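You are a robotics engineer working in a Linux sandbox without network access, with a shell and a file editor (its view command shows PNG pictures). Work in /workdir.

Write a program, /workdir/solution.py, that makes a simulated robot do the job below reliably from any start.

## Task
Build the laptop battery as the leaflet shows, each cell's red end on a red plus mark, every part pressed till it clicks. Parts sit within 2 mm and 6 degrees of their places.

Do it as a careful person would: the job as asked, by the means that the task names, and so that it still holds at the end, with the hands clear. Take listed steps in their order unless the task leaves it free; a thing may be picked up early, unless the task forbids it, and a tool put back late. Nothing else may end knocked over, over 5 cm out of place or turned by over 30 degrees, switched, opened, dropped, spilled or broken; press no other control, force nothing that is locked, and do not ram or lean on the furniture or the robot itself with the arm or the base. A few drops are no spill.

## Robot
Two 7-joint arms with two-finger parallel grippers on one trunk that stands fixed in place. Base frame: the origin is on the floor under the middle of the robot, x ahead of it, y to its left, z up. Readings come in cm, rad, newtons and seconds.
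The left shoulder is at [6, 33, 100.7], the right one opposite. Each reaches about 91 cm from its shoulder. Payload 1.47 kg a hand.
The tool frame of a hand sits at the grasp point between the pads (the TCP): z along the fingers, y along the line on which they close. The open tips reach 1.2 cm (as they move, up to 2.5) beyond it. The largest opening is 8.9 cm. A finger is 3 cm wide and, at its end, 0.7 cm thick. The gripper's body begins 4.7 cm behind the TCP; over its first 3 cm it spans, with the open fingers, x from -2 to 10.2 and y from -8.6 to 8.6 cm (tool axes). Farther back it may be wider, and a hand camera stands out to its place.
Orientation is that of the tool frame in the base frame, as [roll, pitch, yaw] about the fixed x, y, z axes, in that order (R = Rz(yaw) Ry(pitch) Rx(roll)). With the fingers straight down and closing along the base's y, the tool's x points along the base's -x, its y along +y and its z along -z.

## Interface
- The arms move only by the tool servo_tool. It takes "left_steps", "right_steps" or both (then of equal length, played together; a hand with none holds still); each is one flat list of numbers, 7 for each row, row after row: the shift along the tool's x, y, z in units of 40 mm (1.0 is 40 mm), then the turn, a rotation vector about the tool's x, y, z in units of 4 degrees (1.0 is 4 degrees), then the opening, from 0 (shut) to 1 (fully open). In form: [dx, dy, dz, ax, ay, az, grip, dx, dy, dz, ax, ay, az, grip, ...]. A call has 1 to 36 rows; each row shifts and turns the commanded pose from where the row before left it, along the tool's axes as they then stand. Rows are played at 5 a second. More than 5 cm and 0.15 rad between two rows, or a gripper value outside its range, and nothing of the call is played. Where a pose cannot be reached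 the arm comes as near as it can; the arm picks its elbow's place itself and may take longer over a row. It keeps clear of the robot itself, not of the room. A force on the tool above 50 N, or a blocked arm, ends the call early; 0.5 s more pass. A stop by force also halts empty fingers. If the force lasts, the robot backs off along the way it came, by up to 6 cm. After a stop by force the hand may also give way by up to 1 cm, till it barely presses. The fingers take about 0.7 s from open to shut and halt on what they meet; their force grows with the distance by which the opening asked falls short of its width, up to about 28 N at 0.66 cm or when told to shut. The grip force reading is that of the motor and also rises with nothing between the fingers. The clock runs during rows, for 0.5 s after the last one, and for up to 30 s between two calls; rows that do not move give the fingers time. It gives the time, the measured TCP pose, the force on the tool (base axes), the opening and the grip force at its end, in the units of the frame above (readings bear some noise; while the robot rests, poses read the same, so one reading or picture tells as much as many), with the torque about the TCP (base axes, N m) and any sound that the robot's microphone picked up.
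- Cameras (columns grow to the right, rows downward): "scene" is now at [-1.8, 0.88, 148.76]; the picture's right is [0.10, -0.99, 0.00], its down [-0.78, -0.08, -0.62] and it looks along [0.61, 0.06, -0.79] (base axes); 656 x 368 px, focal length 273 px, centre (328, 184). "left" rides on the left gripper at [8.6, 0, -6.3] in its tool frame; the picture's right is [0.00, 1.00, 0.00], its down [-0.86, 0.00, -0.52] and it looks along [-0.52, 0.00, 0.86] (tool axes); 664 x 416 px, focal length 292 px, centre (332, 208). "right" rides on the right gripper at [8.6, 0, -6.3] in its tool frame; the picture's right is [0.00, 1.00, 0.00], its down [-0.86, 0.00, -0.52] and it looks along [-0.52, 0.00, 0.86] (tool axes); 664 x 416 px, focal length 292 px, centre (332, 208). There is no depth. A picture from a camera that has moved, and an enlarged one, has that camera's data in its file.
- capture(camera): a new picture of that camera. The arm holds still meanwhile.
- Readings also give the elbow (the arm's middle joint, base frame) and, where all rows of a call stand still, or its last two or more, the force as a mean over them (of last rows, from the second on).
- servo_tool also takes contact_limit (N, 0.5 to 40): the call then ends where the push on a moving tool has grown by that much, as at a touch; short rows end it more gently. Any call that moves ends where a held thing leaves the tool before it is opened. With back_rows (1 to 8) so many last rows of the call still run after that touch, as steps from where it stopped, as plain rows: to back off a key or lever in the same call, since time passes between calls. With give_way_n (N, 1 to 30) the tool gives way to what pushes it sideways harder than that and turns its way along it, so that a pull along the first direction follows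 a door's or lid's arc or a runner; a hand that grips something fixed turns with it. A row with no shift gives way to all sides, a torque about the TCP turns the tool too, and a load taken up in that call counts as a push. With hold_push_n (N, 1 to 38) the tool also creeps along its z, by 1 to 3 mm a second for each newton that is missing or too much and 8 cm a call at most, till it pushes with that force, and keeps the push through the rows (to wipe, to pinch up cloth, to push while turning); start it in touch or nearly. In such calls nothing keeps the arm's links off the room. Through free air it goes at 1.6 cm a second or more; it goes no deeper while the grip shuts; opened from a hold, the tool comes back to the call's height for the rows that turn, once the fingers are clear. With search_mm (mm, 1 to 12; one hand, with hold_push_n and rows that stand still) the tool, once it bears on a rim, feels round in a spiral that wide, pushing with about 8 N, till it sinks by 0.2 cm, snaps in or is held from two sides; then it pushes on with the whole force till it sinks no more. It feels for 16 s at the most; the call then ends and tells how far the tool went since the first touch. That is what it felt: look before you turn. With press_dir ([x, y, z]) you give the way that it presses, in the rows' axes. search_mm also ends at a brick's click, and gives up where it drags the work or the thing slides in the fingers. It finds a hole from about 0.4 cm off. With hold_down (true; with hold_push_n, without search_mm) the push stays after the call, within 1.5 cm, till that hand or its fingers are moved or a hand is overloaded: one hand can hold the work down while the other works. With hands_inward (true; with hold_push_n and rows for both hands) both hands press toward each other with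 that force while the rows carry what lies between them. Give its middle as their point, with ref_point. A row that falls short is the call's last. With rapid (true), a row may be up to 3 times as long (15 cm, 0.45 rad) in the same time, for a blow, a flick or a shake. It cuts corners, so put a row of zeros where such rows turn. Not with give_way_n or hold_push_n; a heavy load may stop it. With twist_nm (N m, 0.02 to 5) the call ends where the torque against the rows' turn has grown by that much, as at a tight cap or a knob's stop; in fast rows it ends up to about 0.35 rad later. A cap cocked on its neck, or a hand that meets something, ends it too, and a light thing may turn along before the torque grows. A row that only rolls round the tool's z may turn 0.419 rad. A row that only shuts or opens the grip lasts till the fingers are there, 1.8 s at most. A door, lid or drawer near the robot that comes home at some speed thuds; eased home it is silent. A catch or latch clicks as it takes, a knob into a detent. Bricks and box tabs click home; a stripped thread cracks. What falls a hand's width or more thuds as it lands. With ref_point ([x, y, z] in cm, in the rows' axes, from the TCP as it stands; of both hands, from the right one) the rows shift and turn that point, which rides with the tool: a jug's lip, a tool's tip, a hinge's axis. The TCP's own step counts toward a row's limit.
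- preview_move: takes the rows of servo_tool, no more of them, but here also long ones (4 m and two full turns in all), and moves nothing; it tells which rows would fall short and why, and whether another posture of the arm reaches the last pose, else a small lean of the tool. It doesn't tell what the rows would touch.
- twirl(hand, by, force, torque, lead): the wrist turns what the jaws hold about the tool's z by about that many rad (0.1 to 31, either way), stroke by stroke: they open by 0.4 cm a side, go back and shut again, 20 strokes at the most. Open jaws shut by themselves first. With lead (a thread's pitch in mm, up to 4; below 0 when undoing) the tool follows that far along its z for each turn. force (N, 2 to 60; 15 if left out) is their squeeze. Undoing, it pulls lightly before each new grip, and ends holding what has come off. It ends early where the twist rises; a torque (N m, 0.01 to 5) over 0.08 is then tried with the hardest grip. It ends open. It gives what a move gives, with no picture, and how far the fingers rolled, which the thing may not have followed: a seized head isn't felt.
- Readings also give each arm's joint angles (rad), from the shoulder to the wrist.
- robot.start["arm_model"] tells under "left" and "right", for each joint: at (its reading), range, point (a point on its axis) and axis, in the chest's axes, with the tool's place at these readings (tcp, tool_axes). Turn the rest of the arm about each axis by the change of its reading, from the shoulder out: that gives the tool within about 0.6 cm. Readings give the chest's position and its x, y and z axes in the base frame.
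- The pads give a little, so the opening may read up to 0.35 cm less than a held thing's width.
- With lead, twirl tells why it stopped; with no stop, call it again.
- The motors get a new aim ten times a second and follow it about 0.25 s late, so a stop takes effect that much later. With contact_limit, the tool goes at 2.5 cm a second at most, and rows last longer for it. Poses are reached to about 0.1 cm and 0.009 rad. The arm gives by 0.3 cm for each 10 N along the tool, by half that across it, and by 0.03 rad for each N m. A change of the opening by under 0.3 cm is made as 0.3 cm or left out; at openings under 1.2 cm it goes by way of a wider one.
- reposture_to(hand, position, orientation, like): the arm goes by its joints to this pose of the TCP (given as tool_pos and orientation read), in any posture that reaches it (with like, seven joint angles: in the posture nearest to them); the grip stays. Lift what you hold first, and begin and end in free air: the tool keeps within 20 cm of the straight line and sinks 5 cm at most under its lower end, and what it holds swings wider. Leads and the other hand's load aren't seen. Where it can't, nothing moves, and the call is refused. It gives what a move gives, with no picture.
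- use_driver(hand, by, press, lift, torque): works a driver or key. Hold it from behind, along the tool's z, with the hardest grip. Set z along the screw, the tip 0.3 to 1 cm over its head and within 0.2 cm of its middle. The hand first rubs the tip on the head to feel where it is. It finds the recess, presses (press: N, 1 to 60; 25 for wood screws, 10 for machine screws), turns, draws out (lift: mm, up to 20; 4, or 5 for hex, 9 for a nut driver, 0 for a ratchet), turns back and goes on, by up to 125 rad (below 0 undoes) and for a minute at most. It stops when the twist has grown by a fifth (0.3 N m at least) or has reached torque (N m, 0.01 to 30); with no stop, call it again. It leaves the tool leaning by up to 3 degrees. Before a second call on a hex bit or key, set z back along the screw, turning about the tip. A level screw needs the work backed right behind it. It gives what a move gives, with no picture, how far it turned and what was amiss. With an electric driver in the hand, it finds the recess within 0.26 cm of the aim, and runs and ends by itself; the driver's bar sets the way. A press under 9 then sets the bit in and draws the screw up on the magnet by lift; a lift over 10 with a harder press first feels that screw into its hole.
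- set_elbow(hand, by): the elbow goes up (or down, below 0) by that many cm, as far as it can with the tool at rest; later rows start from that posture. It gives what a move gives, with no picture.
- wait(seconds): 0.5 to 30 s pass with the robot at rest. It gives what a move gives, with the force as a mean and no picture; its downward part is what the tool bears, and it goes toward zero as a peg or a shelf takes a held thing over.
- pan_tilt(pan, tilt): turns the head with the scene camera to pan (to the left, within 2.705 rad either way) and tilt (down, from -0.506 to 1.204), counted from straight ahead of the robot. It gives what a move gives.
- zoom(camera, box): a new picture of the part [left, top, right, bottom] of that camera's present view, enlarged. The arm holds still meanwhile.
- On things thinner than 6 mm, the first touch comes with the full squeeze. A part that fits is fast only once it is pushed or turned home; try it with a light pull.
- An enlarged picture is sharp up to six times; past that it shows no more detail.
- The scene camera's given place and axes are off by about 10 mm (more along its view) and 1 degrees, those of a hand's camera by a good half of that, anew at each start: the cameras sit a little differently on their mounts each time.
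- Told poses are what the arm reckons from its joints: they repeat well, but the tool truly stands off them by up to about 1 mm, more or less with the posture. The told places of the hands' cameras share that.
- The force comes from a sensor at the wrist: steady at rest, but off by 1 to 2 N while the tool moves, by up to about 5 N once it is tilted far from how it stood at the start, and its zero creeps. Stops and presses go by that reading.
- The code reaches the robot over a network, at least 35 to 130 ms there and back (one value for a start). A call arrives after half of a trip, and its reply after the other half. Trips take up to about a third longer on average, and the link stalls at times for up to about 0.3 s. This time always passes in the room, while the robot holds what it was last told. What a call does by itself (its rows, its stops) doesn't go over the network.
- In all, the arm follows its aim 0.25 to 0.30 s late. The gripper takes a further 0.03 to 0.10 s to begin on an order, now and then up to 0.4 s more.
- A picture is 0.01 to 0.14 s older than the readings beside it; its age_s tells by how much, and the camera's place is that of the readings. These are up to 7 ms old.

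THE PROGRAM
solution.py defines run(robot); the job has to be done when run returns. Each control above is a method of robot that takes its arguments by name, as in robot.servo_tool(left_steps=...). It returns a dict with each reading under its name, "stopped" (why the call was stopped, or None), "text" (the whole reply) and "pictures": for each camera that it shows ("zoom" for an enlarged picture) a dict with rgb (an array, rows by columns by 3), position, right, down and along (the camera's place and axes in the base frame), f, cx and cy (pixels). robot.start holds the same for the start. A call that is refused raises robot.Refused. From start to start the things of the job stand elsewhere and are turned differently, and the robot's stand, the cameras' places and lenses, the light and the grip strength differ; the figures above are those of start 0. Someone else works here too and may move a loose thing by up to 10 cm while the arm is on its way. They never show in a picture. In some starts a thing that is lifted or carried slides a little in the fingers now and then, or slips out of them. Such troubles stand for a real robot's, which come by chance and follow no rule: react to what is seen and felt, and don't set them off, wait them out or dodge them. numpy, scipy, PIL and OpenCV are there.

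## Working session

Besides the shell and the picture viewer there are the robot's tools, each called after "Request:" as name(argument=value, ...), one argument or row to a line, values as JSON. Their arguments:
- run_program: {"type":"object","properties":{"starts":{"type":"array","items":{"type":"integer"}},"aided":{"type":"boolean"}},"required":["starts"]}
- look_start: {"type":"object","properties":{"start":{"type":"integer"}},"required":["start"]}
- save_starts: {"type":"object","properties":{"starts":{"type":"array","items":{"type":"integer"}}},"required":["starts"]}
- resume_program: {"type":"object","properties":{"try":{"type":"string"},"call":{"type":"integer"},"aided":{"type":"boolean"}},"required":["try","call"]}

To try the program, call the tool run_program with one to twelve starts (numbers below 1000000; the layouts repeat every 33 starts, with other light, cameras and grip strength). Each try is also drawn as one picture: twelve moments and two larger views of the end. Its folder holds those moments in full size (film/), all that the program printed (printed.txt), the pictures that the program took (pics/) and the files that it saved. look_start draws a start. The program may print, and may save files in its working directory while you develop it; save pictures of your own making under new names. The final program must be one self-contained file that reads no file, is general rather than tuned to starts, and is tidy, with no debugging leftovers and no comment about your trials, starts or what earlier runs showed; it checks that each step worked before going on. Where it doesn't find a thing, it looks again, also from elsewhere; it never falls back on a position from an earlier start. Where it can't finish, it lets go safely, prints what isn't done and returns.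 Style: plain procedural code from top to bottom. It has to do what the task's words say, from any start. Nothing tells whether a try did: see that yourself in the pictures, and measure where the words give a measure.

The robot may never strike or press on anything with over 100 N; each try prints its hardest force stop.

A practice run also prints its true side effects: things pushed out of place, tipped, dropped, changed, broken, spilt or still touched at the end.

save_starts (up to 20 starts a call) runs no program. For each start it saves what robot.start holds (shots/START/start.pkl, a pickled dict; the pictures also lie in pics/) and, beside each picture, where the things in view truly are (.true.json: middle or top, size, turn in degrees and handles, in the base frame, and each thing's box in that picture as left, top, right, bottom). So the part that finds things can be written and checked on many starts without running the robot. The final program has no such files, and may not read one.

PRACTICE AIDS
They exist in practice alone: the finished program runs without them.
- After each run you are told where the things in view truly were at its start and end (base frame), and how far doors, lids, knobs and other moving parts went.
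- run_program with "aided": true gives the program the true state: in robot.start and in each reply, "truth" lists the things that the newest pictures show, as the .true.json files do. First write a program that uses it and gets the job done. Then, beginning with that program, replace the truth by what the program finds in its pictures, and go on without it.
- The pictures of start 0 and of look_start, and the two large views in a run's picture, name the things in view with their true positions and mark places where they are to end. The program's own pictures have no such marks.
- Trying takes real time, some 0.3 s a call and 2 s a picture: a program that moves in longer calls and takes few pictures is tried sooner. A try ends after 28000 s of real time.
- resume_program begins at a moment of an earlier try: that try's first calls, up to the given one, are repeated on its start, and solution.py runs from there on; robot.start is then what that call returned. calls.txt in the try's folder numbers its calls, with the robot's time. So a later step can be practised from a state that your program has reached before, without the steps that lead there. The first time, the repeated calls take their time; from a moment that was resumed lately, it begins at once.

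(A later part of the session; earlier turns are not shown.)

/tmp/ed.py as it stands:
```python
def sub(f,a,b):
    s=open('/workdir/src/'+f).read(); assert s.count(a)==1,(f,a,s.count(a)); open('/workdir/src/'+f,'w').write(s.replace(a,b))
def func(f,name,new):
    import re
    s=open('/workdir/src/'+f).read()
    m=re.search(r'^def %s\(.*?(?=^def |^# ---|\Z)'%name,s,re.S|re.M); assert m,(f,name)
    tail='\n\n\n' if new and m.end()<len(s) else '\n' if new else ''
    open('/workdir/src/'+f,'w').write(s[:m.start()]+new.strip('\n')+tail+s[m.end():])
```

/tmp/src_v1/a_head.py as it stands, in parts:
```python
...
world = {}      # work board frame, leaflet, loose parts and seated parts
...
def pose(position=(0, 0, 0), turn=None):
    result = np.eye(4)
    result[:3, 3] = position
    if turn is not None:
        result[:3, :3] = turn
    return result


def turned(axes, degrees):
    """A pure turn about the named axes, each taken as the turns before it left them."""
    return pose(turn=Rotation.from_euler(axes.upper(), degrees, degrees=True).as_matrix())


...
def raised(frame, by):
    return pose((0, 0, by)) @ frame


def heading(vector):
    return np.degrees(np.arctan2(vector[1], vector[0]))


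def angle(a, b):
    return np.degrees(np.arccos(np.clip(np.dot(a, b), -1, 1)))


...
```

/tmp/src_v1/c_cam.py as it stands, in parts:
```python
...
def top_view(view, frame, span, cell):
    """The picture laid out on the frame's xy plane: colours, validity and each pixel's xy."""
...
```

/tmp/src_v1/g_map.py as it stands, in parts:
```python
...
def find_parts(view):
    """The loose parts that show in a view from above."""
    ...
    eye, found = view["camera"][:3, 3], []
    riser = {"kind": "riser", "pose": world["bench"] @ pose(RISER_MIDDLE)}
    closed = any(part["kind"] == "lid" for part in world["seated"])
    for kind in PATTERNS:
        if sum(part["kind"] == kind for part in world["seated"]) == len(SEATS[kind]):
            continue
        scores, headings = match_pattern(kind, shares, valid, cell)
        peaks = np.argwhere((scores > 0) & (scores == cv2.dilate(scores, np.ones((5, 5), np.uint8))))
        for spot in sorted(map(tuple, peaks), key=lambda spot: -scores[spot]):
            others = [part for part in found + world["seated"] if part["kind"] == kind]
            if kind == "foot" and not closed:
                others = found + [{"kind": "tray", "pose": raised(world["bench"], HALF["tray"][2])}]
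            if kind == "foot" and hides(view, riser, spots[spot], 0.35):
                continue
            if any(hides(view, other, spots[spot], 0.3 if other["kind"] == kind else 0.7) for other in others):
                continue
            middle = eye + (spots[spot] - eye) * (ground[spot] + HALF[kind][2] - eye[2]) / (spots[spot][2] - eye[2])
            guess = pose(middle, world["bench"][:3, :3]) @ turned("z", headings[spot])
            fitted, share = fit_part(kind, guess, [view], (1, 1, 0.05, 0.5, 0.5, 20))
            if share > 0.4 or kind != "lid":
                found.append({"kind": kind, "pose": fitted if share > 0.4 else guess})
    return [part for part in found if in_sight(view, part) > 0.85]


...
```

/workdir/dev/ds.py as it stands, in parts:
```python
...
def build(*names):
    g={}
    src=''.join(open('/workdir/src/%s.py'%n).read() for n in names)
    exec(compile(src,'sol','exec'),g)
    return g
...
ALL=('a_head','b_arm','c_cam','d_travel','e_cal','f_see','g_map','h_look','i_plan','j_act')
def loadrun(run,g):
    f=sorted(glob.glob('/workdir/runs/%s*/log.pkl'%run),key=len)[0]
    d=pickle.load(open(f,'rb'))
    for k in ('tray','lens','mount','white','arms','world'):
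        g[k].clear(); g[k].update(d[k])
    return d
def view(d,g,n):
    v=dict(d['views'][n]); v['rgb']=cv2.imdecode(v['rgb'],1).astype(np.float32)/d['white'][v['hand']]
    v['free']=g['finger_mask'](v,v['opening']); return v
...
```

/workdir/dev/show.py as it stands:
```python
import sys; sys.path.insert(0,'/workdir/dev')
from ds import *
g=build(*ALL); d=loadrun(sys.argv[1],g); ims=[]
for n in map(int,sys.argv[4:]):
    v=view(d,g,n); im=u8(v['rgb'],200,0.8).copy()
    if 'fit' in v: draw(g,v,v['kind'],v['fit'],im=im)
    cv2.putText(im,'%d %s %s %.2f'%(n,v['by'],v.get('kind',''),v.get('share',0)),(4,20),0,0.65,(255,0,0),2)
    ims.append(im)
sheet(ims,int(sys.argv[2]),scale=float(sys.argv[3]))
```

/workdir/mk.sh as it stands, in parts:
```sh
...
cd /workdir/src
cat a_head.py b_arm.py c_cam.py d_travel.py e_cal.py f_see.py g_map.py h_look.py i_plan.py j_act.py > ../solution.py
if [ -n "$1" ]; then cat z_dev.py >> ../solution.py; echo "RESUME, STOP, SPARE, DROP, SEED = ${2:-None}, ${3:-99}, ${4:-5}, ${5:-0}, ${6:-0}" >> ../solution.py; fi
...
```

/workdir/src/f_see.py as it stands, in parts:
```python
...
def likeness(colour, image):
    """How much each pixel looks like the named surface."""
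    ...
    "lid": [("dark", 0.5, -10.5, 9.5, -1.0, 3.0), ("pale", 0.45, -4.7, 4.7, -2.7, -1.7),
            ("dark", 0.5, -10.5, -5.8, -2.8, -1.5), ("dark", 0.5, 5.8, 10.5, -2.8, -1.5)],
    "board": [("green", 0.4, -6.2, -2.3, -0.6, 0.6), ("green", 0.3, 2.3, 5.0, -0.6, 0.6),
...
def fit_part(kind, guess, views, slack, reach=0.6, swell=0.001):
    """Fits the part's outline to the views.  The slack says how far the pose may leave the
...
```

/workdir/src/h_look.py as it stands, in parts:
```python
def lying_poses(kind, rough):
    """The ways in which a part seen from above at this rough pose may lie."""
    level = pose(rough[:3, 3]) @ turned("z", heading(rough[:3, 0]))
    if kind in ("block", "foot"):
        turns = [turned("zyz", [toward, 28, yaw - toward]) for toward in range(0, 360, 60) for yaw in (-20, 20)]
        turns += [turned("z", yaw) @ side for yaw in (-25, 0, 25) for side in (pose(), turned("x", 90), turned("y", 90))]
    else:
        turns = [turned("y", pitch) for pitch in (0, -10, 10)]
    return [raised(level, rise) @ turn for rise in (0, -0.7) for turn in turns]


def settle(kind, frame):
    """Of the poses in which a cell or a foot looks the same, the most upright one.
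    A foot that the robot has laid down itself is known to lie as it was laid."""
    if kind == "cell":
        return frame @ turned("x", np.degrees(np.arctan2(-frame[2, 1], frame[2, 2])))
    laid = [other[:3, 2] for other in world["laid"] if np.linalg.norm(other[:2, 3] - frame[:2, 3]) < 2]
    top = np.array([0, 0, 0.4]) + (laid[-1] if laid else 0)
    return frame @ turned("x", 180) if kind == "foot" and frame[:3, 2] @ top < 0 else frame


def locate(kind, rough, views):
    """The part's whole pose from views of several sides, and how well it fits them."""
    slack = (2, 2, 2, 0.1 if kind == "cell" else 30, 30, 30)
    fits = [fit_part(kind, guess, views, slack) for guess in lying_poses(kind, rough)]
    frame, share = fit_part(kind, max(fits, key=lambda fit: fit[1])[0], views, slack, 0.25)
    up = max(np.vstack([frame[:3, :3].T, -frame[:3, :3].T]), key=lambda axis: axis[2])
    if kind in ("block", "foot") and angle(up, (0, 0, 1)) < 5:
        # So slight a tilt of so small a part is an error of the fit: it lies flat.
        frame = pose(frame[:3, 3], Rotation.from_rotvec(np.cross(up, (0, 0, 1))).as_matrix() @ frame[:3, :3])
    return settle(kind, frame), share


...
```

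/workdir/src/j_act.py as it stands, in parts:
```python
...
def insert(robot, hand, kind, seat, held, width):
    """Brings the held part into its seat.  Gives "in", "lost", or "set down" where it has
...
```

View /workdir/pics/m39.png

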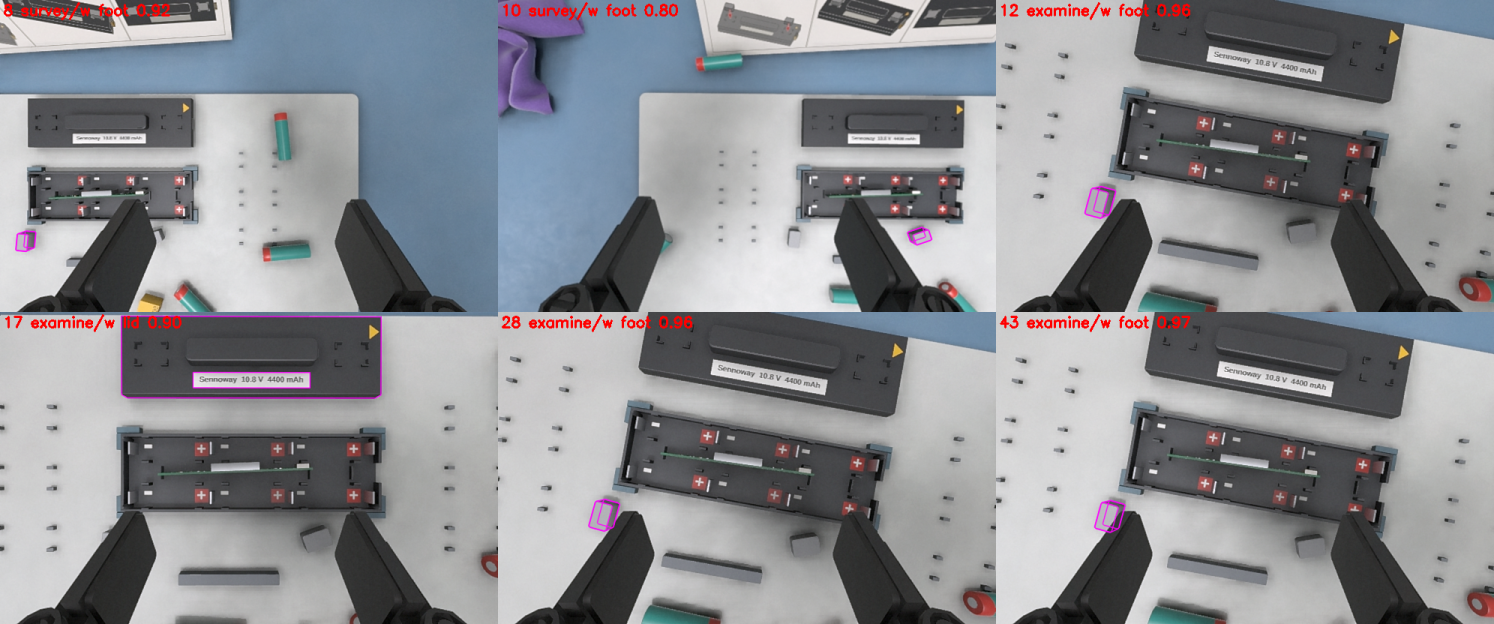

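View /workdir/pics/m38.png

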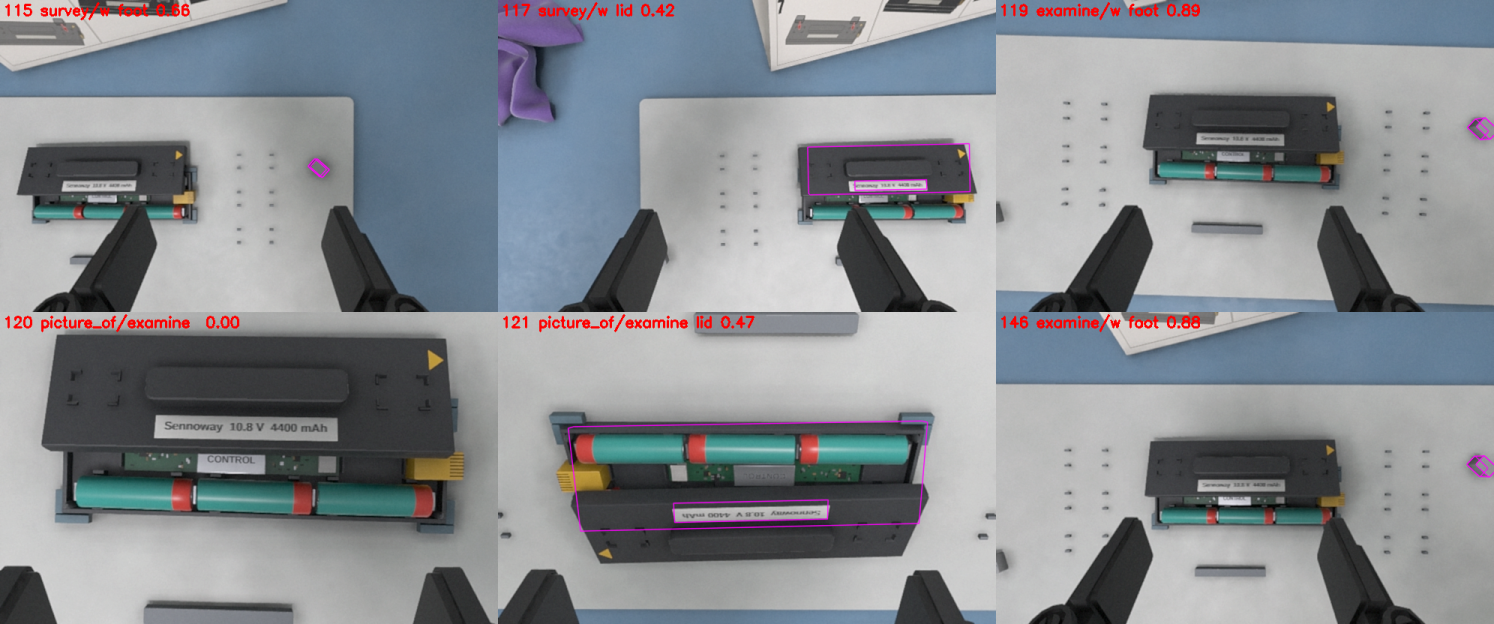

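View /workdir/pics/m35.png

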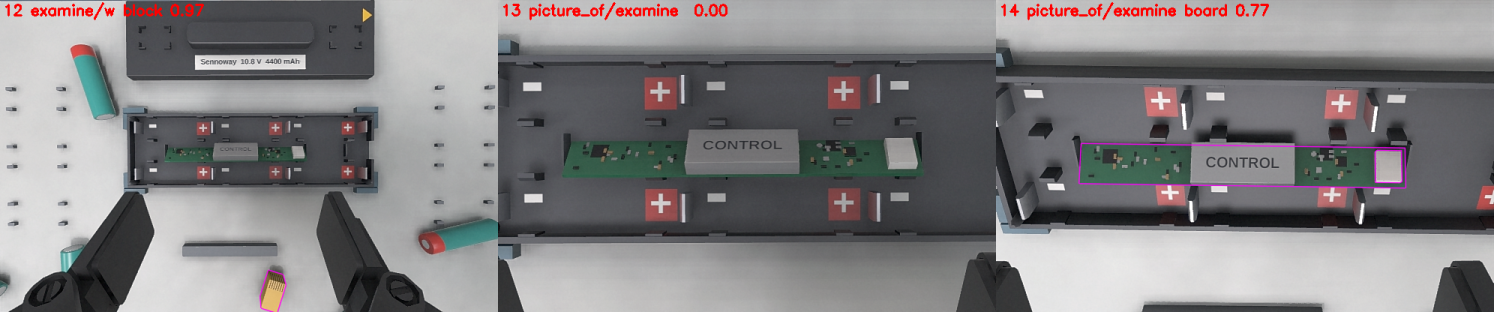

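```bash
cd /workdir; head -3 runs/024_start37/calls.txt | cut -c1-300; awk '{print}' runs/024_start37/calls.txt | sed -n 636,656p | cut -c1-260; grep -h "left the tool" runs/*/printed.txt | wc -l;  grep -B3 -A4 "left the tool" runs/0{16,17,21}*/printed.txt | cut -c1-170
```

```text
1 4.0 s reposture_to
2 7.5 s reposture_to
3 9.7 s reposture_to
636 877.9 s zoom
637 882.3 s servo_tool
638 883.3 s reposture_to
639 884.1 s servo_tool
640 884.1 s zoom
641 885.0 s servo_tool
642 888.4 s servo_tool
643 889.4 s servo_tool
644 892.0 s servo_tool
645 893.9 s reposture_to
646 894.7 s servo_tool
647 894.8 s zoom
648 897.4 s reposture_to
649 899.3 s servo_tool
650 900.5 s servo_tool
651 902.5 s servo_tool
652 903.7 s servo_tool
653 905.5 s reposture_to
654 906.3 s servo_tool
655 906.3 s capture
656 907.5 s servo_tool
11
runs/017_start1/printed.txt-[ 801] examine left foot [70.3, 22.5, 75.3] v85 ERR [-0.02, -0.01, -0.16] yaw 0 tilt 0/0 sh 0.91
runs/017_start1/printed.txt-[ 801]  plan left w1.6 gap0.6 lean0 roll-0 tip[-0.0, -0.0, -0.12]
runs/017_start1/printed.txt-[ 817]  pick ok sh 0.92 shift [0.03, -0.0, 0.0] open 1.52 None
runs/017_start1/printed.txt:[ 819]    STOPPED stopped (left hand): the held thing left the tool; the commanded pose is now the measured one
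runs/017_start1/printed.txt-[ 823]  insert LOST
runs/017_start1/printed.txt-[ 840] SURVEY False fo 
runs/017_start1/printed.txt-[ 856] examine right foot [68.1, 0.1, 75.3] v94 ERR [-0.01, -0.14, 0.09] yaw 0 tilt 180/0 sh 0.86
runs/017_start1/printed.txt-[ 856]  plan right w1.6 gap0.6 lean0 roll0 tip[0.5, -0.0, -0.12]
--
runs/017_start9/printed.txt-[ 767] examine left foot [37.1, 0.9, 75.3] v85 ERR [-0.06, -0.02, -0.14] yaw 0 tilt 0/0 sh 0.87
runs/017_start9/printed.txt-[ 767]  plan left w1.6 gap0.6 lean0 roll0 tip[0.0, 0.0, -0.12]
runs/017_start9/printed.txt-[ 782]  pick ok sh 0.85 shift [-0.04, 0.0, 0.0] open 1.55 None
runs/017_start9/printed.txt:[ 783]    STOPPED stopped (left hand): the held thing left the tool; the commanded pose is now the measured one
runs/017_start9/printed.txt-[ 787]  insert LOST
runs/017_start9/printed.txt-[ 803] SURVEY False fo 
runs/017_start9/printed.txt-[ 818] examine left foot [40.5, 0.9, 75.3] v94 ERR [-0.03, -0.08, -0.14] yaw -0 tilt 0/0 sh 0.89
runs/017_start9/printed.txt-[ 818]  plan left w1.6 gap0.6 lean0 roll0 tip[-0.0, -0.0, -0.12]
--
runs/021_start18/printed.txt-[ 436] examine right cell [40.3, -25.5, 75.8] v39 ERR [0.06, 0.05, 0.06] yaw 0 tilt 9/0 sh 0.87
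runs/021_start18/printed.txt-[ 436]  plan right w1.8 gap0.6 lean0 roll0 tip[0.0, 0.0, -0.35]
runs/021_start18/printed.txt-[ 449]  pick ok sh 0.86 shift [0.02, -0.05, -0.0] open 1.78 None
runs/021_start18/printed.txt:[ 451]    STOPPED stopped (right hand): the held thing left the tool; the commanded pose is now the measured one
runs/021_start18/printed.txt-[ 451]  insert LOST
runs/021_start18/printed.txt-[ 471] SURVEY False ce ce li ce ce ce fo fo 
runs/021_start18/printed.txt-[ 483] examine left cell [36.3, 1.3, 75.6] v47 ERR [-0.07, 0.18, -0.07] yaw -0 tilt 9/0 sh 0.83
runs/021_start18/printed.txt-[ 483]  plan left w1.8 gap0.6 lean0 roll0 tip[0.0, -0.0, -0.35]
--
runs/021_start18/printed.txt-[ 535] == step 4 cell call 380
runs/021_start18/printed.txt-[ 548] examine left cell [50.3, 27.3, 75.7] v54 ERR [-0.07, 0.12, -0.02] yaw -0 tilt 9/0 sh 0.88
runs/021_start18/printed.txt-[ 548]  plan left w1.8 gap0.6 lean0 roll0 tip[0.0, 0.0, -0.35]
runs/021_start18/printed.txt:[ 562]    STOPPED stopped in row 6 (left hand): the held thing left the tool; the commanded pose is now the measured one
runs/021_start18/printed.txt:[ 562]  pick ok sh 0.85 shift [0.02, 0.04, 0.0] open 0.0 stopped in row 6 (left hand): the held thing left the tool; the commanded pose is no
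runs/021_start18/printed.txt-[ 564]  insert LOST
runs/021_start18/printed.txt-[ 584] SURVEY False ce ce fo li ce ce fo 
runs/021_start18/printed.txt-[ 597] examine left cell [50.3, 27.5, 75.7] v62 ERR [-0.05, 0.08, -0.02] yaw -0 tilt 48/0 sh 0.85
runs/021_start18/printed.txt-[ 597]  plan left w1.8 gap0.6 lean0 roll0 tip[0.0, 0.0, -0.35]
```

```bash
cd /workdir; python3 dev/show.py 024_start37 2 1.0 94 95 86 87; grep -h "held v" runs/024_start*/printed.txt runs/02[23]*/printed.txt | awk '{print}' | cut -c8-130 | sort -t'[' -k3 | python3 -c "
import sys,re
for l in sys.stdin:
    m=re.findall(r'\[([^\]]*)\]',l); a=[float(x) for x in m[0].split(',')]; b=[float(x) for x in m[1].split(',')]
    if max(map(abs,a))>0.2 or max(map(abs,b))>2: print(l.rstrip())
"; grep -h "held v" runs/024_start*/printed.txt | wc -l
```

```text
 held v23 [-0.09, -0.03, -0.42] [-0.0, -0.3, 0.2] sh 0.60/0.67 ERR [-0.03, -0.03, 0.02] yaw 0 tilt 2/0 off [-0.04, 0.06, -0
 held v72 [-0.09, 0.02, 0.05] [-0.0, 2.8, -0.3] sh 0.68/0.68 ERR [0.07, -0.15, -0.04] yaw -0 tilt 39/3 off [0.01, 0.03, -0.
 held v45 [-0.03, -0.02, 0.05] [-0.0, 3.4, -0.4] sh 0.66/0.71 ERR [-0.04, -0.28, 0.19] yaw -1 tilt 24/4 off [-0.05, -0.05,
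 held v90 [0.01, 0.0, -0.04] [-2.4, -0.2, -0.3] sh 0.99/0.99 ERR [0.02, -0.05, 0.02] yaw 1 tilt 1/2 off [-0.0, -0.15, -0.12
 held v95 [0.11, 0.02, 0.18] [0.0, -8.2, -0.0] sh 0.84/0.96 ERR [-0.04, -0.0, 0.02] yaw -0 tilt 1/8 off [-0.02, -0.02, 0.03
48
```

View /workdir/pics/m.png

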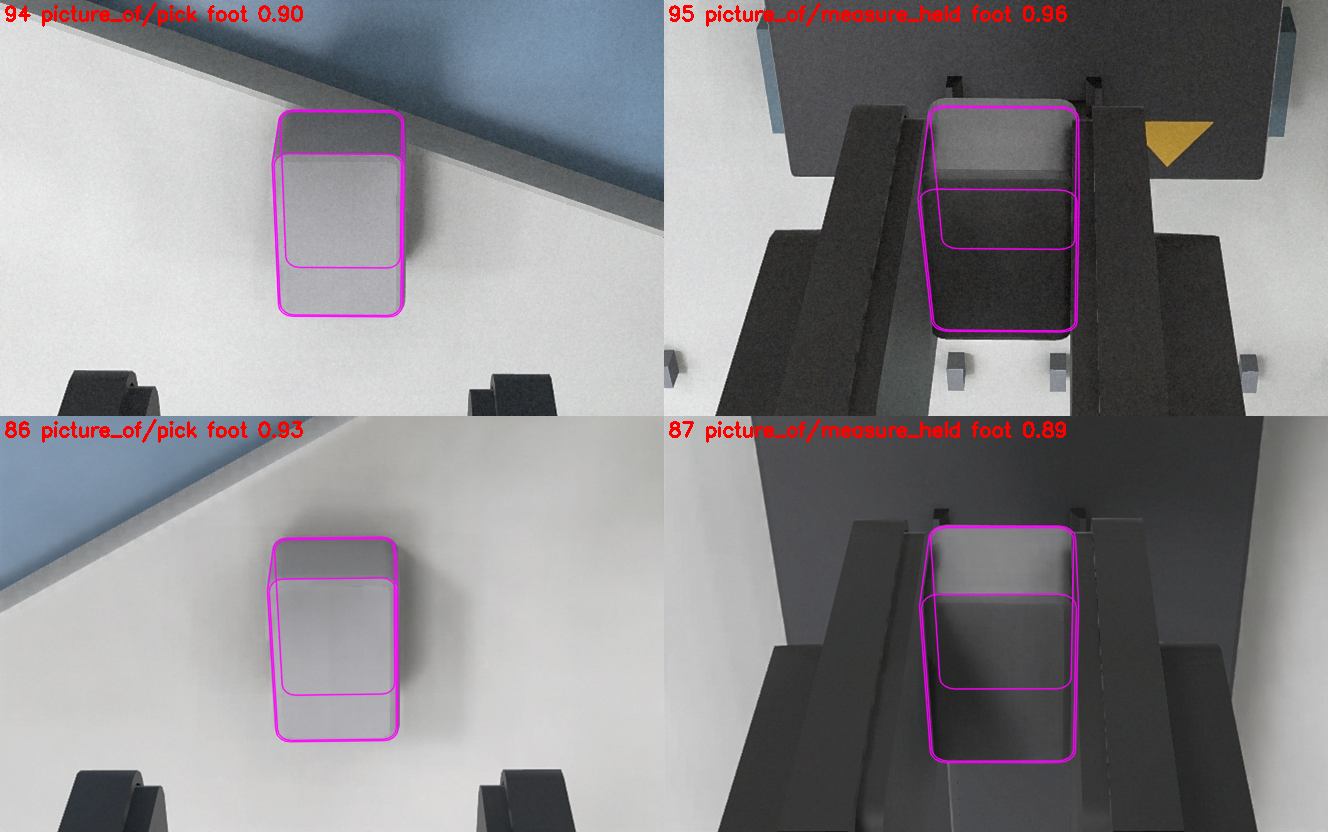

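```bash
cd /workdir; cat > /tmp/t2.py <<'EOF'
import sys,time; sys.path.insert(0,'/workdir/dev')
from ds import *
g=build(*ALL); d=loadrun(sys.argv[1],g); globals().update(g); kind=sys.argv[2]
print([p['kind'] for p in world['seated']])
fp=g['fit_part']
def w(k,guess,views,slack,reach=0.6,swell=0.001):
    r=fp(k,guess,views,slack,reach,swell)
    if k==kind: print('     guess',np.round(guess[:3,3],1),'%.0f'%heading(guess[:3,0]),'->',np.round(r[0][:3,3],1),'tilt %.0f'%angle(r[0][:3,2],(0,0,1)),'%.2f'%r[1])
    return r
g['fit_part']=w
for n in map(int,sys.argv[3:]):
    v=view(d,g,n)
    T=[t for t in v['truth'] or [] if t['name'].split()[-1]==kind and 'work' not in t['name']]
    print(n,v['by'],[(t['centre'],t['yaw'],t['tilt']) for t in T])
    f=g['find_parts'](v)
    print('  ',[(np.round(p['pose'][:3,3],1).tolist()) for p in f if p['kind']==kind])
EOF
python3 /tmp/t2.py 024_start38 lid 115 116 117 118 119 146; python3 /tmp/t2.py 024_start39 board 8 9 10 11 12
```

```text
['board', 'block', 'cell', 'cell', 'cell', 'cell', 'cell', 'cell']
115 survey/w [([70.4, -2.4, 77.0], -89.0, 14)]
     guess [70.2 -1.7 76.6] -90 -> [70.3 -2.1 76.6] tilt 0 0.45
   [[70.3, -2.1, 76.6]]
116 survey/w [([70.4, -2.4, 77.0], -89.0, 14)]
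     guess [71.6 -1.2 75.4] -90 -> [71.4 -1.5 75.4] tilt 0 0.57
     guess [66.7 -1.9 76.5] 90 -> [66.4 -2.1 76.5] tilt 0 0.48
   [[66.4, -2.1, 76.5]]
117 survey/w [([70.4, -2.4, 77.0], -89.0, 14)]
     guess [70.3 -3.6 75.4] -90 -> [70.4 -3.7 75.4] tilt 0 0.42
   [[70.4, -3.7, 75.4]]
118 survey/w [([70.4, -2.4, 77.0], -89.0, 14)]
     guess [71.6 -3.9 75.4] -90 -> [71.4 -3.8 75.4] tilt 0 0.58
     guess [66.7 -3.2 76.5] 90 -> [66.4 -2.5 76.5] tilt 0 0.50
   [[66.4, -2.5, 76.5]]
119 examine/w [([70.4, -2.4, 77.0], -89.0, 14)]
     guess [70.6 -2.1 75.4] -90 -> [70.5 -2.  75.4] tilt 0 0.31
     guess [66.1 -2.2 76.5] 90 -> [66.1 -2.6 76.5] tilt 0 0.41
   [[66.1, -2.6, 76.5]]
146 examine/w [([70.4, -2.4, 77.0], -89.0, 14)]
     guess [70.1 -2.2 76.6] -90 -> [70.3 -2.5 76.6] tilt 0 0.34
     guess [68.5 -2.2 77.5] -90 -> [68.5 -2.3 77.5] tilt 0 0.19
     guess [66.2 -2.2 76.5] 90 -> [66.1 -2.3 76.5] tilt 0 0.29
   []
[]
8 survey/w [([62.0, -1.6, 75.9], -88.0, 90)]
   []
9 survey/w [([62.0, -1.6, 75.9], -88.0, 90)]
   []
10 survey/w [([62.0, -1.6, 75.9], -88.0, 90)]
   []
11 survey/w [([62.0, -1.6, 75.9], -88.0, 90)]
     guess [61.8 -2.3 75.5] -80 -> [62.2 -2.5 75.5] tilt 0 0.22
   [[61.8, -2.3, 75.5]]
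12 examine/w [([62.0, -1.6, 75.9], -88.0, 90)]
   []
```

```bash
cd /workdir; cat > /tmp/t3.py <<'EOF'
import sys,time; sys.path.insert(0,'/workdir/dev')
from ds import *
for run in ('024_start37','024_start38','021_start13','021_start16'):
    g=build(*ALL); d=loadrun(run,g); globals().update(g)
    for n,v0 in enumerate(d['views']):
        if v0.get('kind')=='lid' and v0['by'].startswith('picture_of/examine') and v0['share']>0.75:
            v=view(d,g,n-1)
            im,valid,xy=top_view(v,v0['fit']@pose((0,0,0.6)),(-12,12,-4,4),0.05)
            y=likeness('yellow',im)*valid*(xy[...,1]>1)*(xy[...,0]>8)*(xy[...,0]<11.3)
            p=xy[y>0.5]
            if len(p): print(run,n,p.min(0).round(2),p.max(0).round(2),p.mean(0).round(2),'area %.2f'%(y.sum()*0.0025))
            break
EOF
python3 /tmp/t3.py; ls dev
```

```text
<function run at 0x7fdce0608cc0> 71 [10.13  1.37] [10.98  2.57] [10.43  1.98] area 0.73
<function run at 0x7fdce06ca660> 113 [10.13  1.42] [10.98  2.57] [10.43  2.  ] area 0.71
<function run at 0x7fdce00f3560> 64 [10.13  1.42] [10.98  2.57] [10.44  2.  ] area 0.72
<function run at 0x7fdce06684a0> 80 [10.13  1.42] [10.93  2.57] [10.42  2.  ] area 0.67
base0.py
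cal0.py
cal1.py
ds.py
kin.py
lib0.py
mont.py
ortho.py
show.py
xl0.npy
xr0.npy
```

```bash
cd /tmp && cp -r /workdir/src /tmp/src_024 && cat > /tmp/e1.py <<'EOF'
from ed import *
sub('f_see.py','''("dark", 0.5, -10.5, -5.8, -2.8, -1.5), ("dark", 0.5, 5.8, 10.5, -2.8, -1.5)],''','''("dark", 0.5, -10.5, -5.8, -2.8, -1.5), ("dark", 0.5, 5.8, 10.5, -2.8, -1.5),
            ("yellow", 0.03, 9.4, 11.5, 0.6, 3.4)],''')
sub('g_map.py','''            if share > 0.4 or kind != "lid":
                found.append({"kind": kind, "pose": fitted if share > 0.4 else guess})
''','''            found.append({"kind": kind, "pose": fitted if share > 0.4 else guess})
''')
sub('h_look.py','''        turns = [turned("y", pitch) for pitch in (0, -10, 10)]
    return [raised(level, rise) @ turn for rise in (0, -0.7) for turn in turns]
''','''        turns = [turned("y", pitch) for pitch in (0, -10, 10)]
        turns += [turned("x", roll) for roll in {"board": (45, -45, 90, -90), "lid": (15, -15), "cell": ()}[kind]]
    return [raised(level, rise) @ turn for rise in (0, -0.7, 0.7) for turn in turns]


def unrolled(frame):
    """The frame rolled about its x until its y lies level and its z points upward."""
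    return frame @ turned("x", np.degrees(np.arctan2(-frame[2, 1], frame[2, 2])))
''')
sub('h_look.py','''        return frame @ turned("x", np.degrees(np.arctan2(-frame[2, 1], frame[2, 2])))
    laid''','''        return unrolled(frame)
    laid''')
EOF
python3 /tmp/e1.py; cd /workdir; python3 /tmp/t2.py 024_start38 lid 115 116 117 118 119 146
cat > /tmp/t4.py <<'EOF'
import sys,time; sys.path.insert(0,'/workdir/dev')
from ds import *
g=build(*ALL); d=loadrun(sys.argv[1],g); globals().update(g); kind=sys.argv[2]
top=view(d,g,int(sys.argv[3])); vs=[view(d,g,int(n)) for n in sys.argv[4:]]
print([(t['centre'],t['yaw'],t['tilt']) for t in vs[-1]['truth'] or [] if t['name'].split()[-1]==kind and 'work' not in t['name']])
for p in find_parts(top):
    if p['kind']==kind:
        t=time.time(); f,s=locate(kind,p['pose'],vs)
        print(np.round(p['pose'][:3,3],1),np.round(f[:3,3],2),'%.0f'%heading(f[:3,0]),np.round(f[2,:3],2),'%.2f'%s,'%.1fs'%(time.time()-t))
EOF
python3 /tmp/t4.py 024_start38 lid 119 120 121;  python3 /tmp/t4.py 024_start38 lid 116 120 121; python3 /tmp/t4.py 024_start39 board 11 12 11 ; python3 /tmp/t4.py 024_start39 board 11 12 11 8; python3 /tmp/t4.py 024_start34 board 12 13 14; python3 /tmp/t4.py 024_start34 board 4 5 6
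```

```text
['board', 'block', 'cell', 'cell', 'cell', 'cell', 'cell', 'cell']
115 survey/w [([70.4, -2.4, 77.0], -89.0, 14)]
     guess [70.2 -2.  76.6] -90 -> [70.3 -2.1 76.6] tilt 0 0.45
   [[70.3, -2.1, 76.6]]
116 survey/w [([70.4, -2.4, 77.0], -89.0, 14)]
     guess [71.6 -1.4 75.4] -90 -> [71.4 -1.5 75.4] tilt 0 0.57
     guess [66.5 -3.6 76.5] -100 -> [66.4 -3.3 76.5] tilt 0 0.15
   [[66.5, -3.6, 76.5]]
117 survey/w [([70.4, -2.4, 77.0], -89.0, 14)]
     guess [70.3 -3.6 75.4] -90 -> [70.4 -3.7 75.4] tilt 0 0.42
   [[70.4, -3.7, 75.4]]
118 survey/w [([70.4, -2.4, 77.0], -89.0, 14)]
     guess [71.6 -3.9 75.4] -90 -> [71.4 -3.8 75.4] tilt 0 0.58
     guess [66.5 -2.9 76.5] -100 -> [66.2 -2.6 76.5] tilt 0 0.12
   [[66.5, -2.9, 76.5]]
119 examine/w [([70.4, -2.4, 77.0], -89.0, 14)]
     guess [70.6 -2.6 75.4] -90 -> [70.5 -2.7 75.4] tilt 0 0.31
     guess [66.1 -2.2 76.5] -100 -> [66.5 -2.3 76.5] tilt 0 0.19
   [[70.6, -2.6, 75.4], [66.1, -2.2, 76.5]]
146 examine/w [([70.4, -2.4, 77.0], -89.0, 14)]
     guess [70.1 -2.4 76.6] -90 -> [70.3 -2.5 76.6] tilt 0 0.34
   [[70.1, -2.4, 76.6]]
[([70.4, -2.4, 77.0], -89.0, 14)]
[70.6 -2.6 75.4] [70.25 -2.43 76.59] -90 [ 0.03 -0.23  0.97] 0.79 1.1s
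[66.1 -2.2 76.5] [66.37 -2.99 75.79] -91 [0.02 0.17 0.99] 0.33 1.1s
[([70.4, -2.4, 77.0], -89.0, 14)]
[66.5 -3.6 76.5] [66.53 -3.18 75.82] -90 [ 0.01 -0.15  0.99] 0.31 1.3s
[([62.0, -1.6, 75.9], -88.0, 90)]
[61.8 -2.3 75.5] [61.99 -1.87 75.7 ] -88 [ 0.01 -1.    0.06] 0.71 1.1s
[([62.0, -1.6, 75.9], -88.0, 90)]
[61.8 -2.3 75.5] [61.96 -1.88 75.91] -88 [-0.02 -1.   -0.01] 0.61 1.1s
[([61.9, 3.6, 76.2], -93.0, 62)]
[61.8  3.4 75.5] [61.87  3.53 76.06] -92 [-0.03  0.88  0.47] 0.79 1.7s
[([52.0, 4.0, 75.9], -90.0, 0)]
[52.   4.  75.8] [51.94  3.98 75.8 ] -90 [-0.  0.  1.] 0.69 1.0s
```

```bash
cd /tmp && cat > /tmp/e2.py <<'EOF'
from ed import *
sub('g_map.py','''        for spot in sorted(map(tuple, peaks), key=lambda spot: -scores[spot]):
''','''        # Patches of the lid and of the tray together can pass for a second, poorer lid.
        for spot in sorted(map(tuple, peaks), key=lambda spot: -scores[spot])[:1 if kind == "lid" else None]:
''')
EOF
python3 /tmp/e2.py; cd /workdir; cat > /tmp/t5.py <<'EOF'
import sys,time; sys.path.insert(0,'/workdir/dev')
from ds import *
import os
for name in sys.argv[1:]:
    g=build(*ALL); d=loadrun(name,g)
    g['world']['seated']=[]
    P=g['PATTERNS']; 
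    for k in ('board','cell','block'): P.pop(k)
    P['foot']=[("grey", 5.5, -1.15, 1.15, -0.75, 0.75)]
    tot=[0,0,0]
    for n,v0 in enumerate(d['views']):
        if not (v0['by'].startswith('survey') or v0['by'].startswith('examine')): continue
        if n>130: break
        v=view(d,g,n)
        T=[t for t in v['truth'] or [] if t['name'].split()[-1]=='lid']
        f=[p for p in g['find_parts'](v) if p['kind']=='lid']
        vis=0
        if T:
            c=np.array(T[0]['centre'])-(0,0,.45)
            tp={'kind':'lid','pose':g['pose'](c)@g['turned']('z',T[0]['yaw'])}
            vis=g['in_sight'](v,tp)
        for p in f:
            if not T or np.linalg.norm(p['pose'][:2,3]-c[:2])>1.6: print(name,n,'FALSE',np.round(p['pose'][:3,3],1),T and c); tot[1]+=1
            else: tot[0]+=1
        if vis>0.97 and not f: print(name,n,'MISSED',c,v['by']); tot[2]+=1
    print(name,tot,flush=True)
EOF
(python3 /tmp/t5.py 021_start13 021_start14 021_start15 021_start16 024_start33 024_start38 024_start36 > /tmp/a.txt &  python3 /tmp/t5.py 021_start17 021_start18 021_start19 021_start9 024_start37 024_start40 017_start2 017_start11 > /tmp/b.txt; wait); cat /tmp/a.txt /tmp/b.txt
```

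```text
021_start13 [3, 0, 0]
021_start14 [7, 0, 0]
021_start15 34 FALSE [50.  -8.2 75.7] [61.7  -8.   75.45]
021_start15 [8, 1, 0]
021_start16 [6, 0, 0]
024_start33 25 FALSE [66.4 -0.3 75.4] [71.7   2.   75.45]
024_start33 37 FALSE [67.9 -1.2 75.4] [71.7   2.   75.45]
024_start33 38 FALSE [63.7  2.1 75.7] [71.7   2.   75.45]
024_start33 40 FALSE [63.4  1.9 75.7] [71.7   2.   75.45]
024_start33 53 FALSE [60.2  1.9 75.7] [71.7   2.   75.45]
024_start33 54 FALSE [67.9 -1.2 75.4] [71.7   2.   75.45]
024_start33 55 FALSE [59.9  1.8 75.7] [71.7   2.   75.45]
024_start33 63 FALSE [59.9  2.3 75.7] [71.7   2.   75.45]
024_start33 89 FALSE [59.9  1.8 75.7] [71.8   2.   75.45]
024_start33 104 FALSE [59.9  1.8 75.7] [71.8   2.   75.45]
024_start33 107 FALSE [68.1 -1.6 75.4] [71.8   2.   75.45]
024_start33 109 FALSE [59.9  1.9 75.7] [71.8   2.   75.45]
024_start33 119 FALSE [59.9  1.8 75.7] [71.8   2.   75.45]
024_start33 127 FALSE [59.9  1.6 75.7] [71.8   2.   75.45]
024_start33 128 FALSE [68.1 -2.9 75.4] [71.8   2.   75.45]
024_start33 [22, 15, 0]
024_start38 29 FALSE [65.1 -3.2 75.7] [76.7  -3.   75.45]
024_start38 31 FALSE [64.9 -2.9 75.7] [76.7  -3.   75.45]
024_start38 45 FALSE [68.4 -4.4 75.7] [76.7  -3.   75.45]
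024_start38 47 FALSE [65.1 -2.9 75.7] [76.7  -3.   75.45]
024_start38 53 FALSE [64.9 -2.4 75.7] [76.7  -3.   75.45]
024_start38 55 FALSE [68.4 -2.9 75.7] [76.7  -3.   75.45]
024_start38 63 FALSE [73.3 -6.1 75.4] [76.7  -3.   75.45]
024_start38 74 FALSE [71.7 -1.9 75.4] [76.7  -3.   75.45]
024_start38 82 FALSE [73.  -3.4 75.4] [76.7  -3.   75.45]
024_start38 87 FALSE [64.3 -2.8 75.7] [76.7  -3.   75.45]
024_start38 90 FALSE [62.4 -4.5 75.4] [76.7  -3.   75.45]
024_start38 97 FALSE [71.3 -6.6 75.4] [76.7  -3.   75.45]
024_start38 [19, 12, 0]
024_start36 85 FALSE [64.3 -4.5 75.7] [63.3  -3.   77.05]
024_start36 [12, 1, 0]
021_start17 [5, 0, 0]
021_start18 26 FALSE [53.4  2.1 75.7] [61.7   2.   75.45]
021_start18 28 FALSE [53.1  2.7 75.7] [61.7   2.   75.45]
021_start18 41 FALSE [50.1  1.4 75.7] [61.7   2.   75.45]
021_start18 42 FALSE [57.9 -1.1 75.4] [61.7   2.   75.45]
021_start18 56 FALSE [50.1  1.8 75.7] [61.7   2.   75.45]
021_start18 [8, 5, 0]
021_start19 [3, 0, 0]
021_start9 3 FALSE [54.7 11.5 76.6] [62.    9.2  75.45]
021_start9 [3, 1, 0]
024_start37 38 FALSE [50.1  1.9 75.7] [61.7   2.   75.45]
024_start37 40 FALSE [49.6  2.3 75.7] [61.7   2.   75.45]
024_start37 41 FALSE [57.9 -2.4 75.4] [61.7   2.   75.45]
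024_start37 [21, 3, 0]
024_start40 23 FALSE [73.1 -6.2 75.4] [76.7  -3.   75.45]
024_start40 24 FALSE [68.4 -3.2 75.7] [76.7  -3.   75.45]
024_start40 26 FALSE [65.1 -3.4 75.7] [76.7  -3.   75.45]
024_start40 27 FALSE [68.4 -2.2 75.7] [76.7  -3.   75.45]
024_start40 31 FALSE [68.2 -2.2 75.7] [76.7  -3.   75.45]
024_start40 33 FALSE [68.4 -3.4 75.7] [76.7  -3.   75.45]
024_start40 35 FALSE [65.1 -2.9 75.7] [76.7  -3.   75.45]
024_start40 [16, 7, 0]
017_start2 46 FALSE [60.2 -3.4 75.7] [71.7  -3.   75.45]
017_start2 48 FALSE [60.2 -3.1 75.7] [71.7  -3.   75.45]
017_start2 [5, 2, 0]
017_start11 [3, 0, 0]
```

```bash
cd /tmp && cat > /tmp/e3.py <<'EOF'
from ed import *
sub('g_map.py','''        # Patches of the lid and of the tray together can pass for a second, poorer lid.
        for spot in sorted(map(tuple, peaks), key=lambda spot: -scores[spot])[:1 if kind == "lid" else None]:
''','''        for spot in sorted(map(tuple, peaks), key=lambda spot: -scores[spot]):
''')
sub('g_map.py','''            fitted, share = fit_part(kind, guess, [view], (1, 1, 0.05, 0.5, 0.5, 20))
            found.append({"kind": kind, "pose": fitted if share > 0.4 else guess})
''','''            if kind == "lid":
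                # Patches of the tray can pass for the lid, so its outline has to fit well.
                fitted, share = locate(kind, guess, [view])
                if share > LIDSHARE:
                    found.append({"kind": kind, "pose": fitted})
                    break
            else:
                fitted, share = fit_part(kind, guess, [view], (1, 1, 0.05, 0.5, 0.5, 20))
                found.append({"kind": kind, "pose": fitted if share > 0.4 else guess})
''')
EOF
python3 /tmp/e3.py; cd /workdir; cat > /tmp/t5.py <<'EOF'
import sys,time; sys.path.insert(0,'/workdir/dev')
from ds import *
import os
for name in sys.argv[1:]:
    g=build(*ALL); d=loadrun(name,g)
    g['world']['seated']=[]; g['LIDSHARE']=2
    P=g['PATTERNS']; 
    for k in ('board','cell','block'): P.pop(k)
    P['foot']=[("grey", 5.5, -1.15, 1.15, -0.75, 0.75)]
    L=[]; lo=g['locate']
    def w(k,gs,vs):
        r=lo(k,gs,vs); L.append((gs,r,g['fit_part'](k,gs,vs,(1, 1, 0.05, 0.5, 0.5, 20))[1])); return r
    g['locate']=w
    tr=[];fa=[]
    for n,v0 in enumerate(d['views']):
        if not (v0['by'].startswith('survey') or v0['by'].startswith('examine')): continue
        if n>130: break
        v=view(d,g,n); L.clear()
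        T=[t for t in v['truth'] or [] if t['name'].split()[-1]=='lid']
        g['find_parts'](v)
        for gs,(f,s),s0 in L:
            if g['in_sight'](v,{'kind':'lid','pose':f})<=0.85: continue
            c=np.array(T[0]['centre'])-(0,0,.45) if T else np.zeros(3)
            if np.linalg.norm(f[:2,3]-c[:2])<1.6: tr.append('%.2f/%.2f(%.1f)'%(s,s0,f[2,3]-c[2]))
            else: fa.append('%.2f/%.2f'%(s,s0))
    print(name,'\n T',*sorted(tr)[:12],'\n F',*sorted(fa)[::-1][:10],flush=True)
EOF
(python3 /tmp/t5.py 021_start15 024_start33 024_start36 > /tmp/a.txt &  python3 /tmp/t5.py  021_start18 024_start38 021_start9 > /tmp/b.txt; wait); cat /tmp/a.txt /tmp/b.txt
```

```text
021_start15 
 T 0.46/0.25(-0.5) 0.70/0.37(0.2) 0.73/0.70(-0.1) 0.78/0.74(-0.3) 0.79/0.38(0.3) 0.81/0.83(0.0) 
 F 0.71/0.44 0.62/0.39 0.56/0.20 0.34/0.15 0.12/0.08 0.12/0.05 0.11/0.08 0.11/0.07 0.10/0.06 0.09/0.07
024_start33 
 T 0.59/0.23(2.7) 0.69/0.33(3.7) 0.70/0.66(-0.2) 0.71/0.69(-0.1) 0.71/0.71(-0.2) 0.72/0.66(-0.2) 0.72/0.67(-0.3) 0.73/0.68(-0.2) 0.73/0.69(-0.2) 0.74/0.68(-0.2) 0.90/0.83(0.1) 0.91/0.69(0.3) 
 F 0.54/0.37 0.44/0.27 0.42/0.32 0.41/0.10 0.40/0.31 0.39/0.37 0.39/0.30 0.39/0.29 0.37/0.11 0.36/0.11
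024_start36 
 T 0.64/0.46(-0.0) 0.65/0.20(0.1) 0.69/0.60(-0.2) 0.69/0.61(-0.2) 0.71/0.63(-0.2) 0.80/0.31(0.2) 0.80/0.48(0.6) 0.83/0.32(0.0) 0.87/0.87(-0.0) 0.88/0.41(0.1) 0.88/0.88(-0.1) 0.90/0.89(-0.0) 
 F 0.57/0.14 0.46/0.27 0.43/0.25 0.39/0.19 0.37/0.08 0.13/0.10 0.13/0.07 0.12/0.07 0.12/0.06 0.12/0.06
021_start18 
 T 0.82/0.83(-0.1) 0.86/0.86(-0.0) 0.86/0.88(0.1) 0.90/0.87(0.1) 0.90/0.89(0.0) 0.91/0.89(0.0) 0.91/0.89(0.1) 0.92/0.89(0.0) 0.96/0.95(0.1) 
 F 0.42/0.31 0.40/0.22 0.37/0.10 0.32/0.08 0.24/0.14 0.18/0.14 0.17/0.11 0.15/0.12 0.13/0.08 0.12/0.08
024_start38 
 T 0.49/0.07(12.3) 0.66/0.46(-0.1) 0.67/0.42(-0.0) 0.68/0.31(0.0) 0.69/0.32(0.0) 0.69/0.67(0.7) 0.71/0.45(2.4) 0.72/0.46(2.4) 0.73/0.71(0.0) 0.73/0.71(2.3) 0.73/0.72(-0.0) 0.74/0.73(0.0) 
 F 0.56/0.17 0.51/0.17 0.46/0.17 0.43/0.43 0.42/0.15 0.40/0.14 0.39/0.14 0.39/0.09 0.38/0.31 0.37/0.10
021_start9 
 T 0.59/0.60(0.1) 0.80/0.79(0.1) 0.87/0.84(0.1) 
 F 0.18/0.15 0.13/0.06 0.11/0.09 0.11/0.08 0.09/0.05 0.08/0.06 0.08/0.06
```

```bash
cd /tmp && cat > /tmp/e4.py <<'EOF'
from ed import *
sub('g_map.py','''            if kind == "lid":
                # Patches of the tray can pass for the lid, so its outline has to fit well.
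                fitted, share = locate(kind, guess, [view])
                if share > LIDSHARE:
                    found.append({"kind": kind, "pose": fitted})
                    break
            else:
                fitted, share = fit_part(kind, guess, [view], (1, 1, 0.05, 0.5, 0.5, 20))
                found.append({"kind": kind, "pose": fitted if share > 0.4 else guess})
''','''            if kind != "lid":
                fitted, share = fit_part(kind, guess, [view], (1, 1, 0.05, 0.5, 0.5, 20))
                found.append({"kind": kind, "pose": fitted if share > 0.4 else guess})
                continue
            # Patches of the tray can pass for the lid, so its outline has to fit well.
            fitted, share = best_fit(kind, lying_poses(kind, guess), [view], (1, 1, 0.05, 1, 0.5, 20))
            if share > LIDSHARE:
                found.append({"kind": kind, "pose": fitted})
                break
''')
sub('h_look.py','''def locate(kind, rough, views):''','''def best_fit(kind, guesses, views, slack):
    return max((fit_part(kind, guess, views, slack) for guess in guesses), key=lambda fit: fit[1])


def locate(kind, rough, views):''')
sub('h_look.py','''    fits = [fit_part(kind, guess, views, slack) for guess in lying_poses(kind, rough)]
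    frame, share = fit_part(kind, max(fits, key=lambda fit: fit[1])[0], views, slack, 0.25)
''','''    frame, share = fit_part(kind, best_fit(kind, lying_poses(kind, rough), views, slack)[0], views, slack, 0.25)
''')
EOF
python3 /tmp/e4.py; cd /workdir; sed -i "s/lo=g\['locate'\]/lo=g['best_fit']/; s/def w(k,gs,vs):/def w(k,gs,vs,sl):/; s/r=lo(k,gs,vs); L.append((gs,r,g\['fit_part'\](k,gs,vs,/r=lo(k,gs,vs,sl); L.append((gs,r,g['fit_part'](k,gs[0],vs,/; s/g\['locate'\]=w/g['best_fit']=w/; s/else: fa.append('%.2f\/%.2f'%(s,s0))/else: fa.append('%.2f\/%.2f@%d'%(s,s0,n))/" /tmp/t5.py
(python3 /tmp/t5.py 021_start15 024_start33 024_start36 > /tmp/a.txt &  python3 /tmp/t5.py  021_start18 024_start38 021_start9 > /tmp/b.txt; wait); cat /tmp/a.txt /tmp/b.txt
```

```text
021_start15 
 T 0.31/0.25(-0.7) 0.45/0.44(-1.0) 0.48/0.38(-0.2) 0.50/0.20(-0.3) 0.50/0.39(-0.3) 0.56/0.37(-0.3) 0.70/0.70(-0.0) 0.74/0.74(-0.0) 0.82/0.83(0.0) 
 F 0.32/0.15@34 0.10/0.06@2 0.09/0.08@2 0.09/0.07@62 0.09/0.07@2 0.09/0.05@0 0.08/0.08@0 0.08/0.06@0
024_start33 
 T 0.33/0.33(-0.0) 0.56/0.23(0.7) 0.66/0.66(-0.0) 0.66/0.66(-0.0) 0.67/0.67(-0.0) 0.68/0.68(-0.0) 0.69/0.68(-0.0) 0.69/0.69(-0.0) 0.70/0.69(-0.0) 0.72/0.71(-0.0) 0.82/0.81(-0.0) 0.82/0.83(-0.0) 
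 F 0.42/0.28@38 0.40/0.37@119 0.38/0.37@89 0.37/0.31@63 0.34/0.30@109 0.32/0.32@55 0.30/0.30@53 0.30/0.10@104 0.29/0.29@127 0.27/0.27@40
024_start36 
 T 0.46/0.46(-1.3) 0.48/0.31(-0.7) 0.50/0.48(0.3) 0.51/0.32(-0.6) 0.54/0.41(-0.6) 0.61/0.61(-0.0) 0.62/0.60(-0.0) 0.64/0.63(-0.0) 0.83/0.82(-0.0) 0.87/0.87(-0.0) 0.88/0.88(-0.0) 0.90/0.89(-0.0) 
 F 0.46/0.20@85 0.33/0.25@83 0.33/0.14@85 0.32/0.27@83 0.11/0.11@78 0.11/0.09@78 0.11/0.08@78 0.10/0.10@12 0.10/0.07@26 0.10/0.06@24
021_start18 
 T 0.83/0.83(-0.0) 0.86/0.86(-0.0) 0.87/0.87(-0.0) 0.87/0.88(0.0) 0.89/0.89(-0.0) 0.89/0.89(-0.0) 0.89/0.89(-0.0) 0.89/0.89(-0.0) 0.95/0.95(0.0) 
 F 0.33/0.22@56 0.31/0.31@41 0.31/0.08@56 0.24/0.10@28 0.16/0.14@27 0.15/0.14@26 0.14/0.11@27 0.11/0.12@28 0.11/0.08@87 0.11/0.07@87
024_start38 
 T 0.46/0.42(-0.5) 0.48/0.31(-0.4) 0.50/0.32(-0.4) 0.55/0.46(-0.0) 0.59/0.45(-0.0) 0.60/0.46(-0.0) 0.68/0.67(-0.1) 0.71/0.71(-0.1) 0.72/0.71(-0.1) 0.73/0.72(-0.1) 0.73/0.73(-0.1) 0.74/0.74(-0.1) 
 F 0.43/0.43@87 0.34/0.31@67 0.32/0.32@47 0.32/0.12@125 0.31/0.12@118 0.30/0.10@116 0.29/0.28@53 0.29/0.14@45 0.28/0.27@29 0.28/0.14@123
021_start9 
 T 0.61/0.60(-0.0) 0.79/0.79(-0.0) 0.84/0.84(-0.0) 
 F 0.09/0.09@70 0.09/0.08@70 0.09/0.06@70 0.07/0.06@3 0.07/0.05@2 0.06/0.06@0
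```

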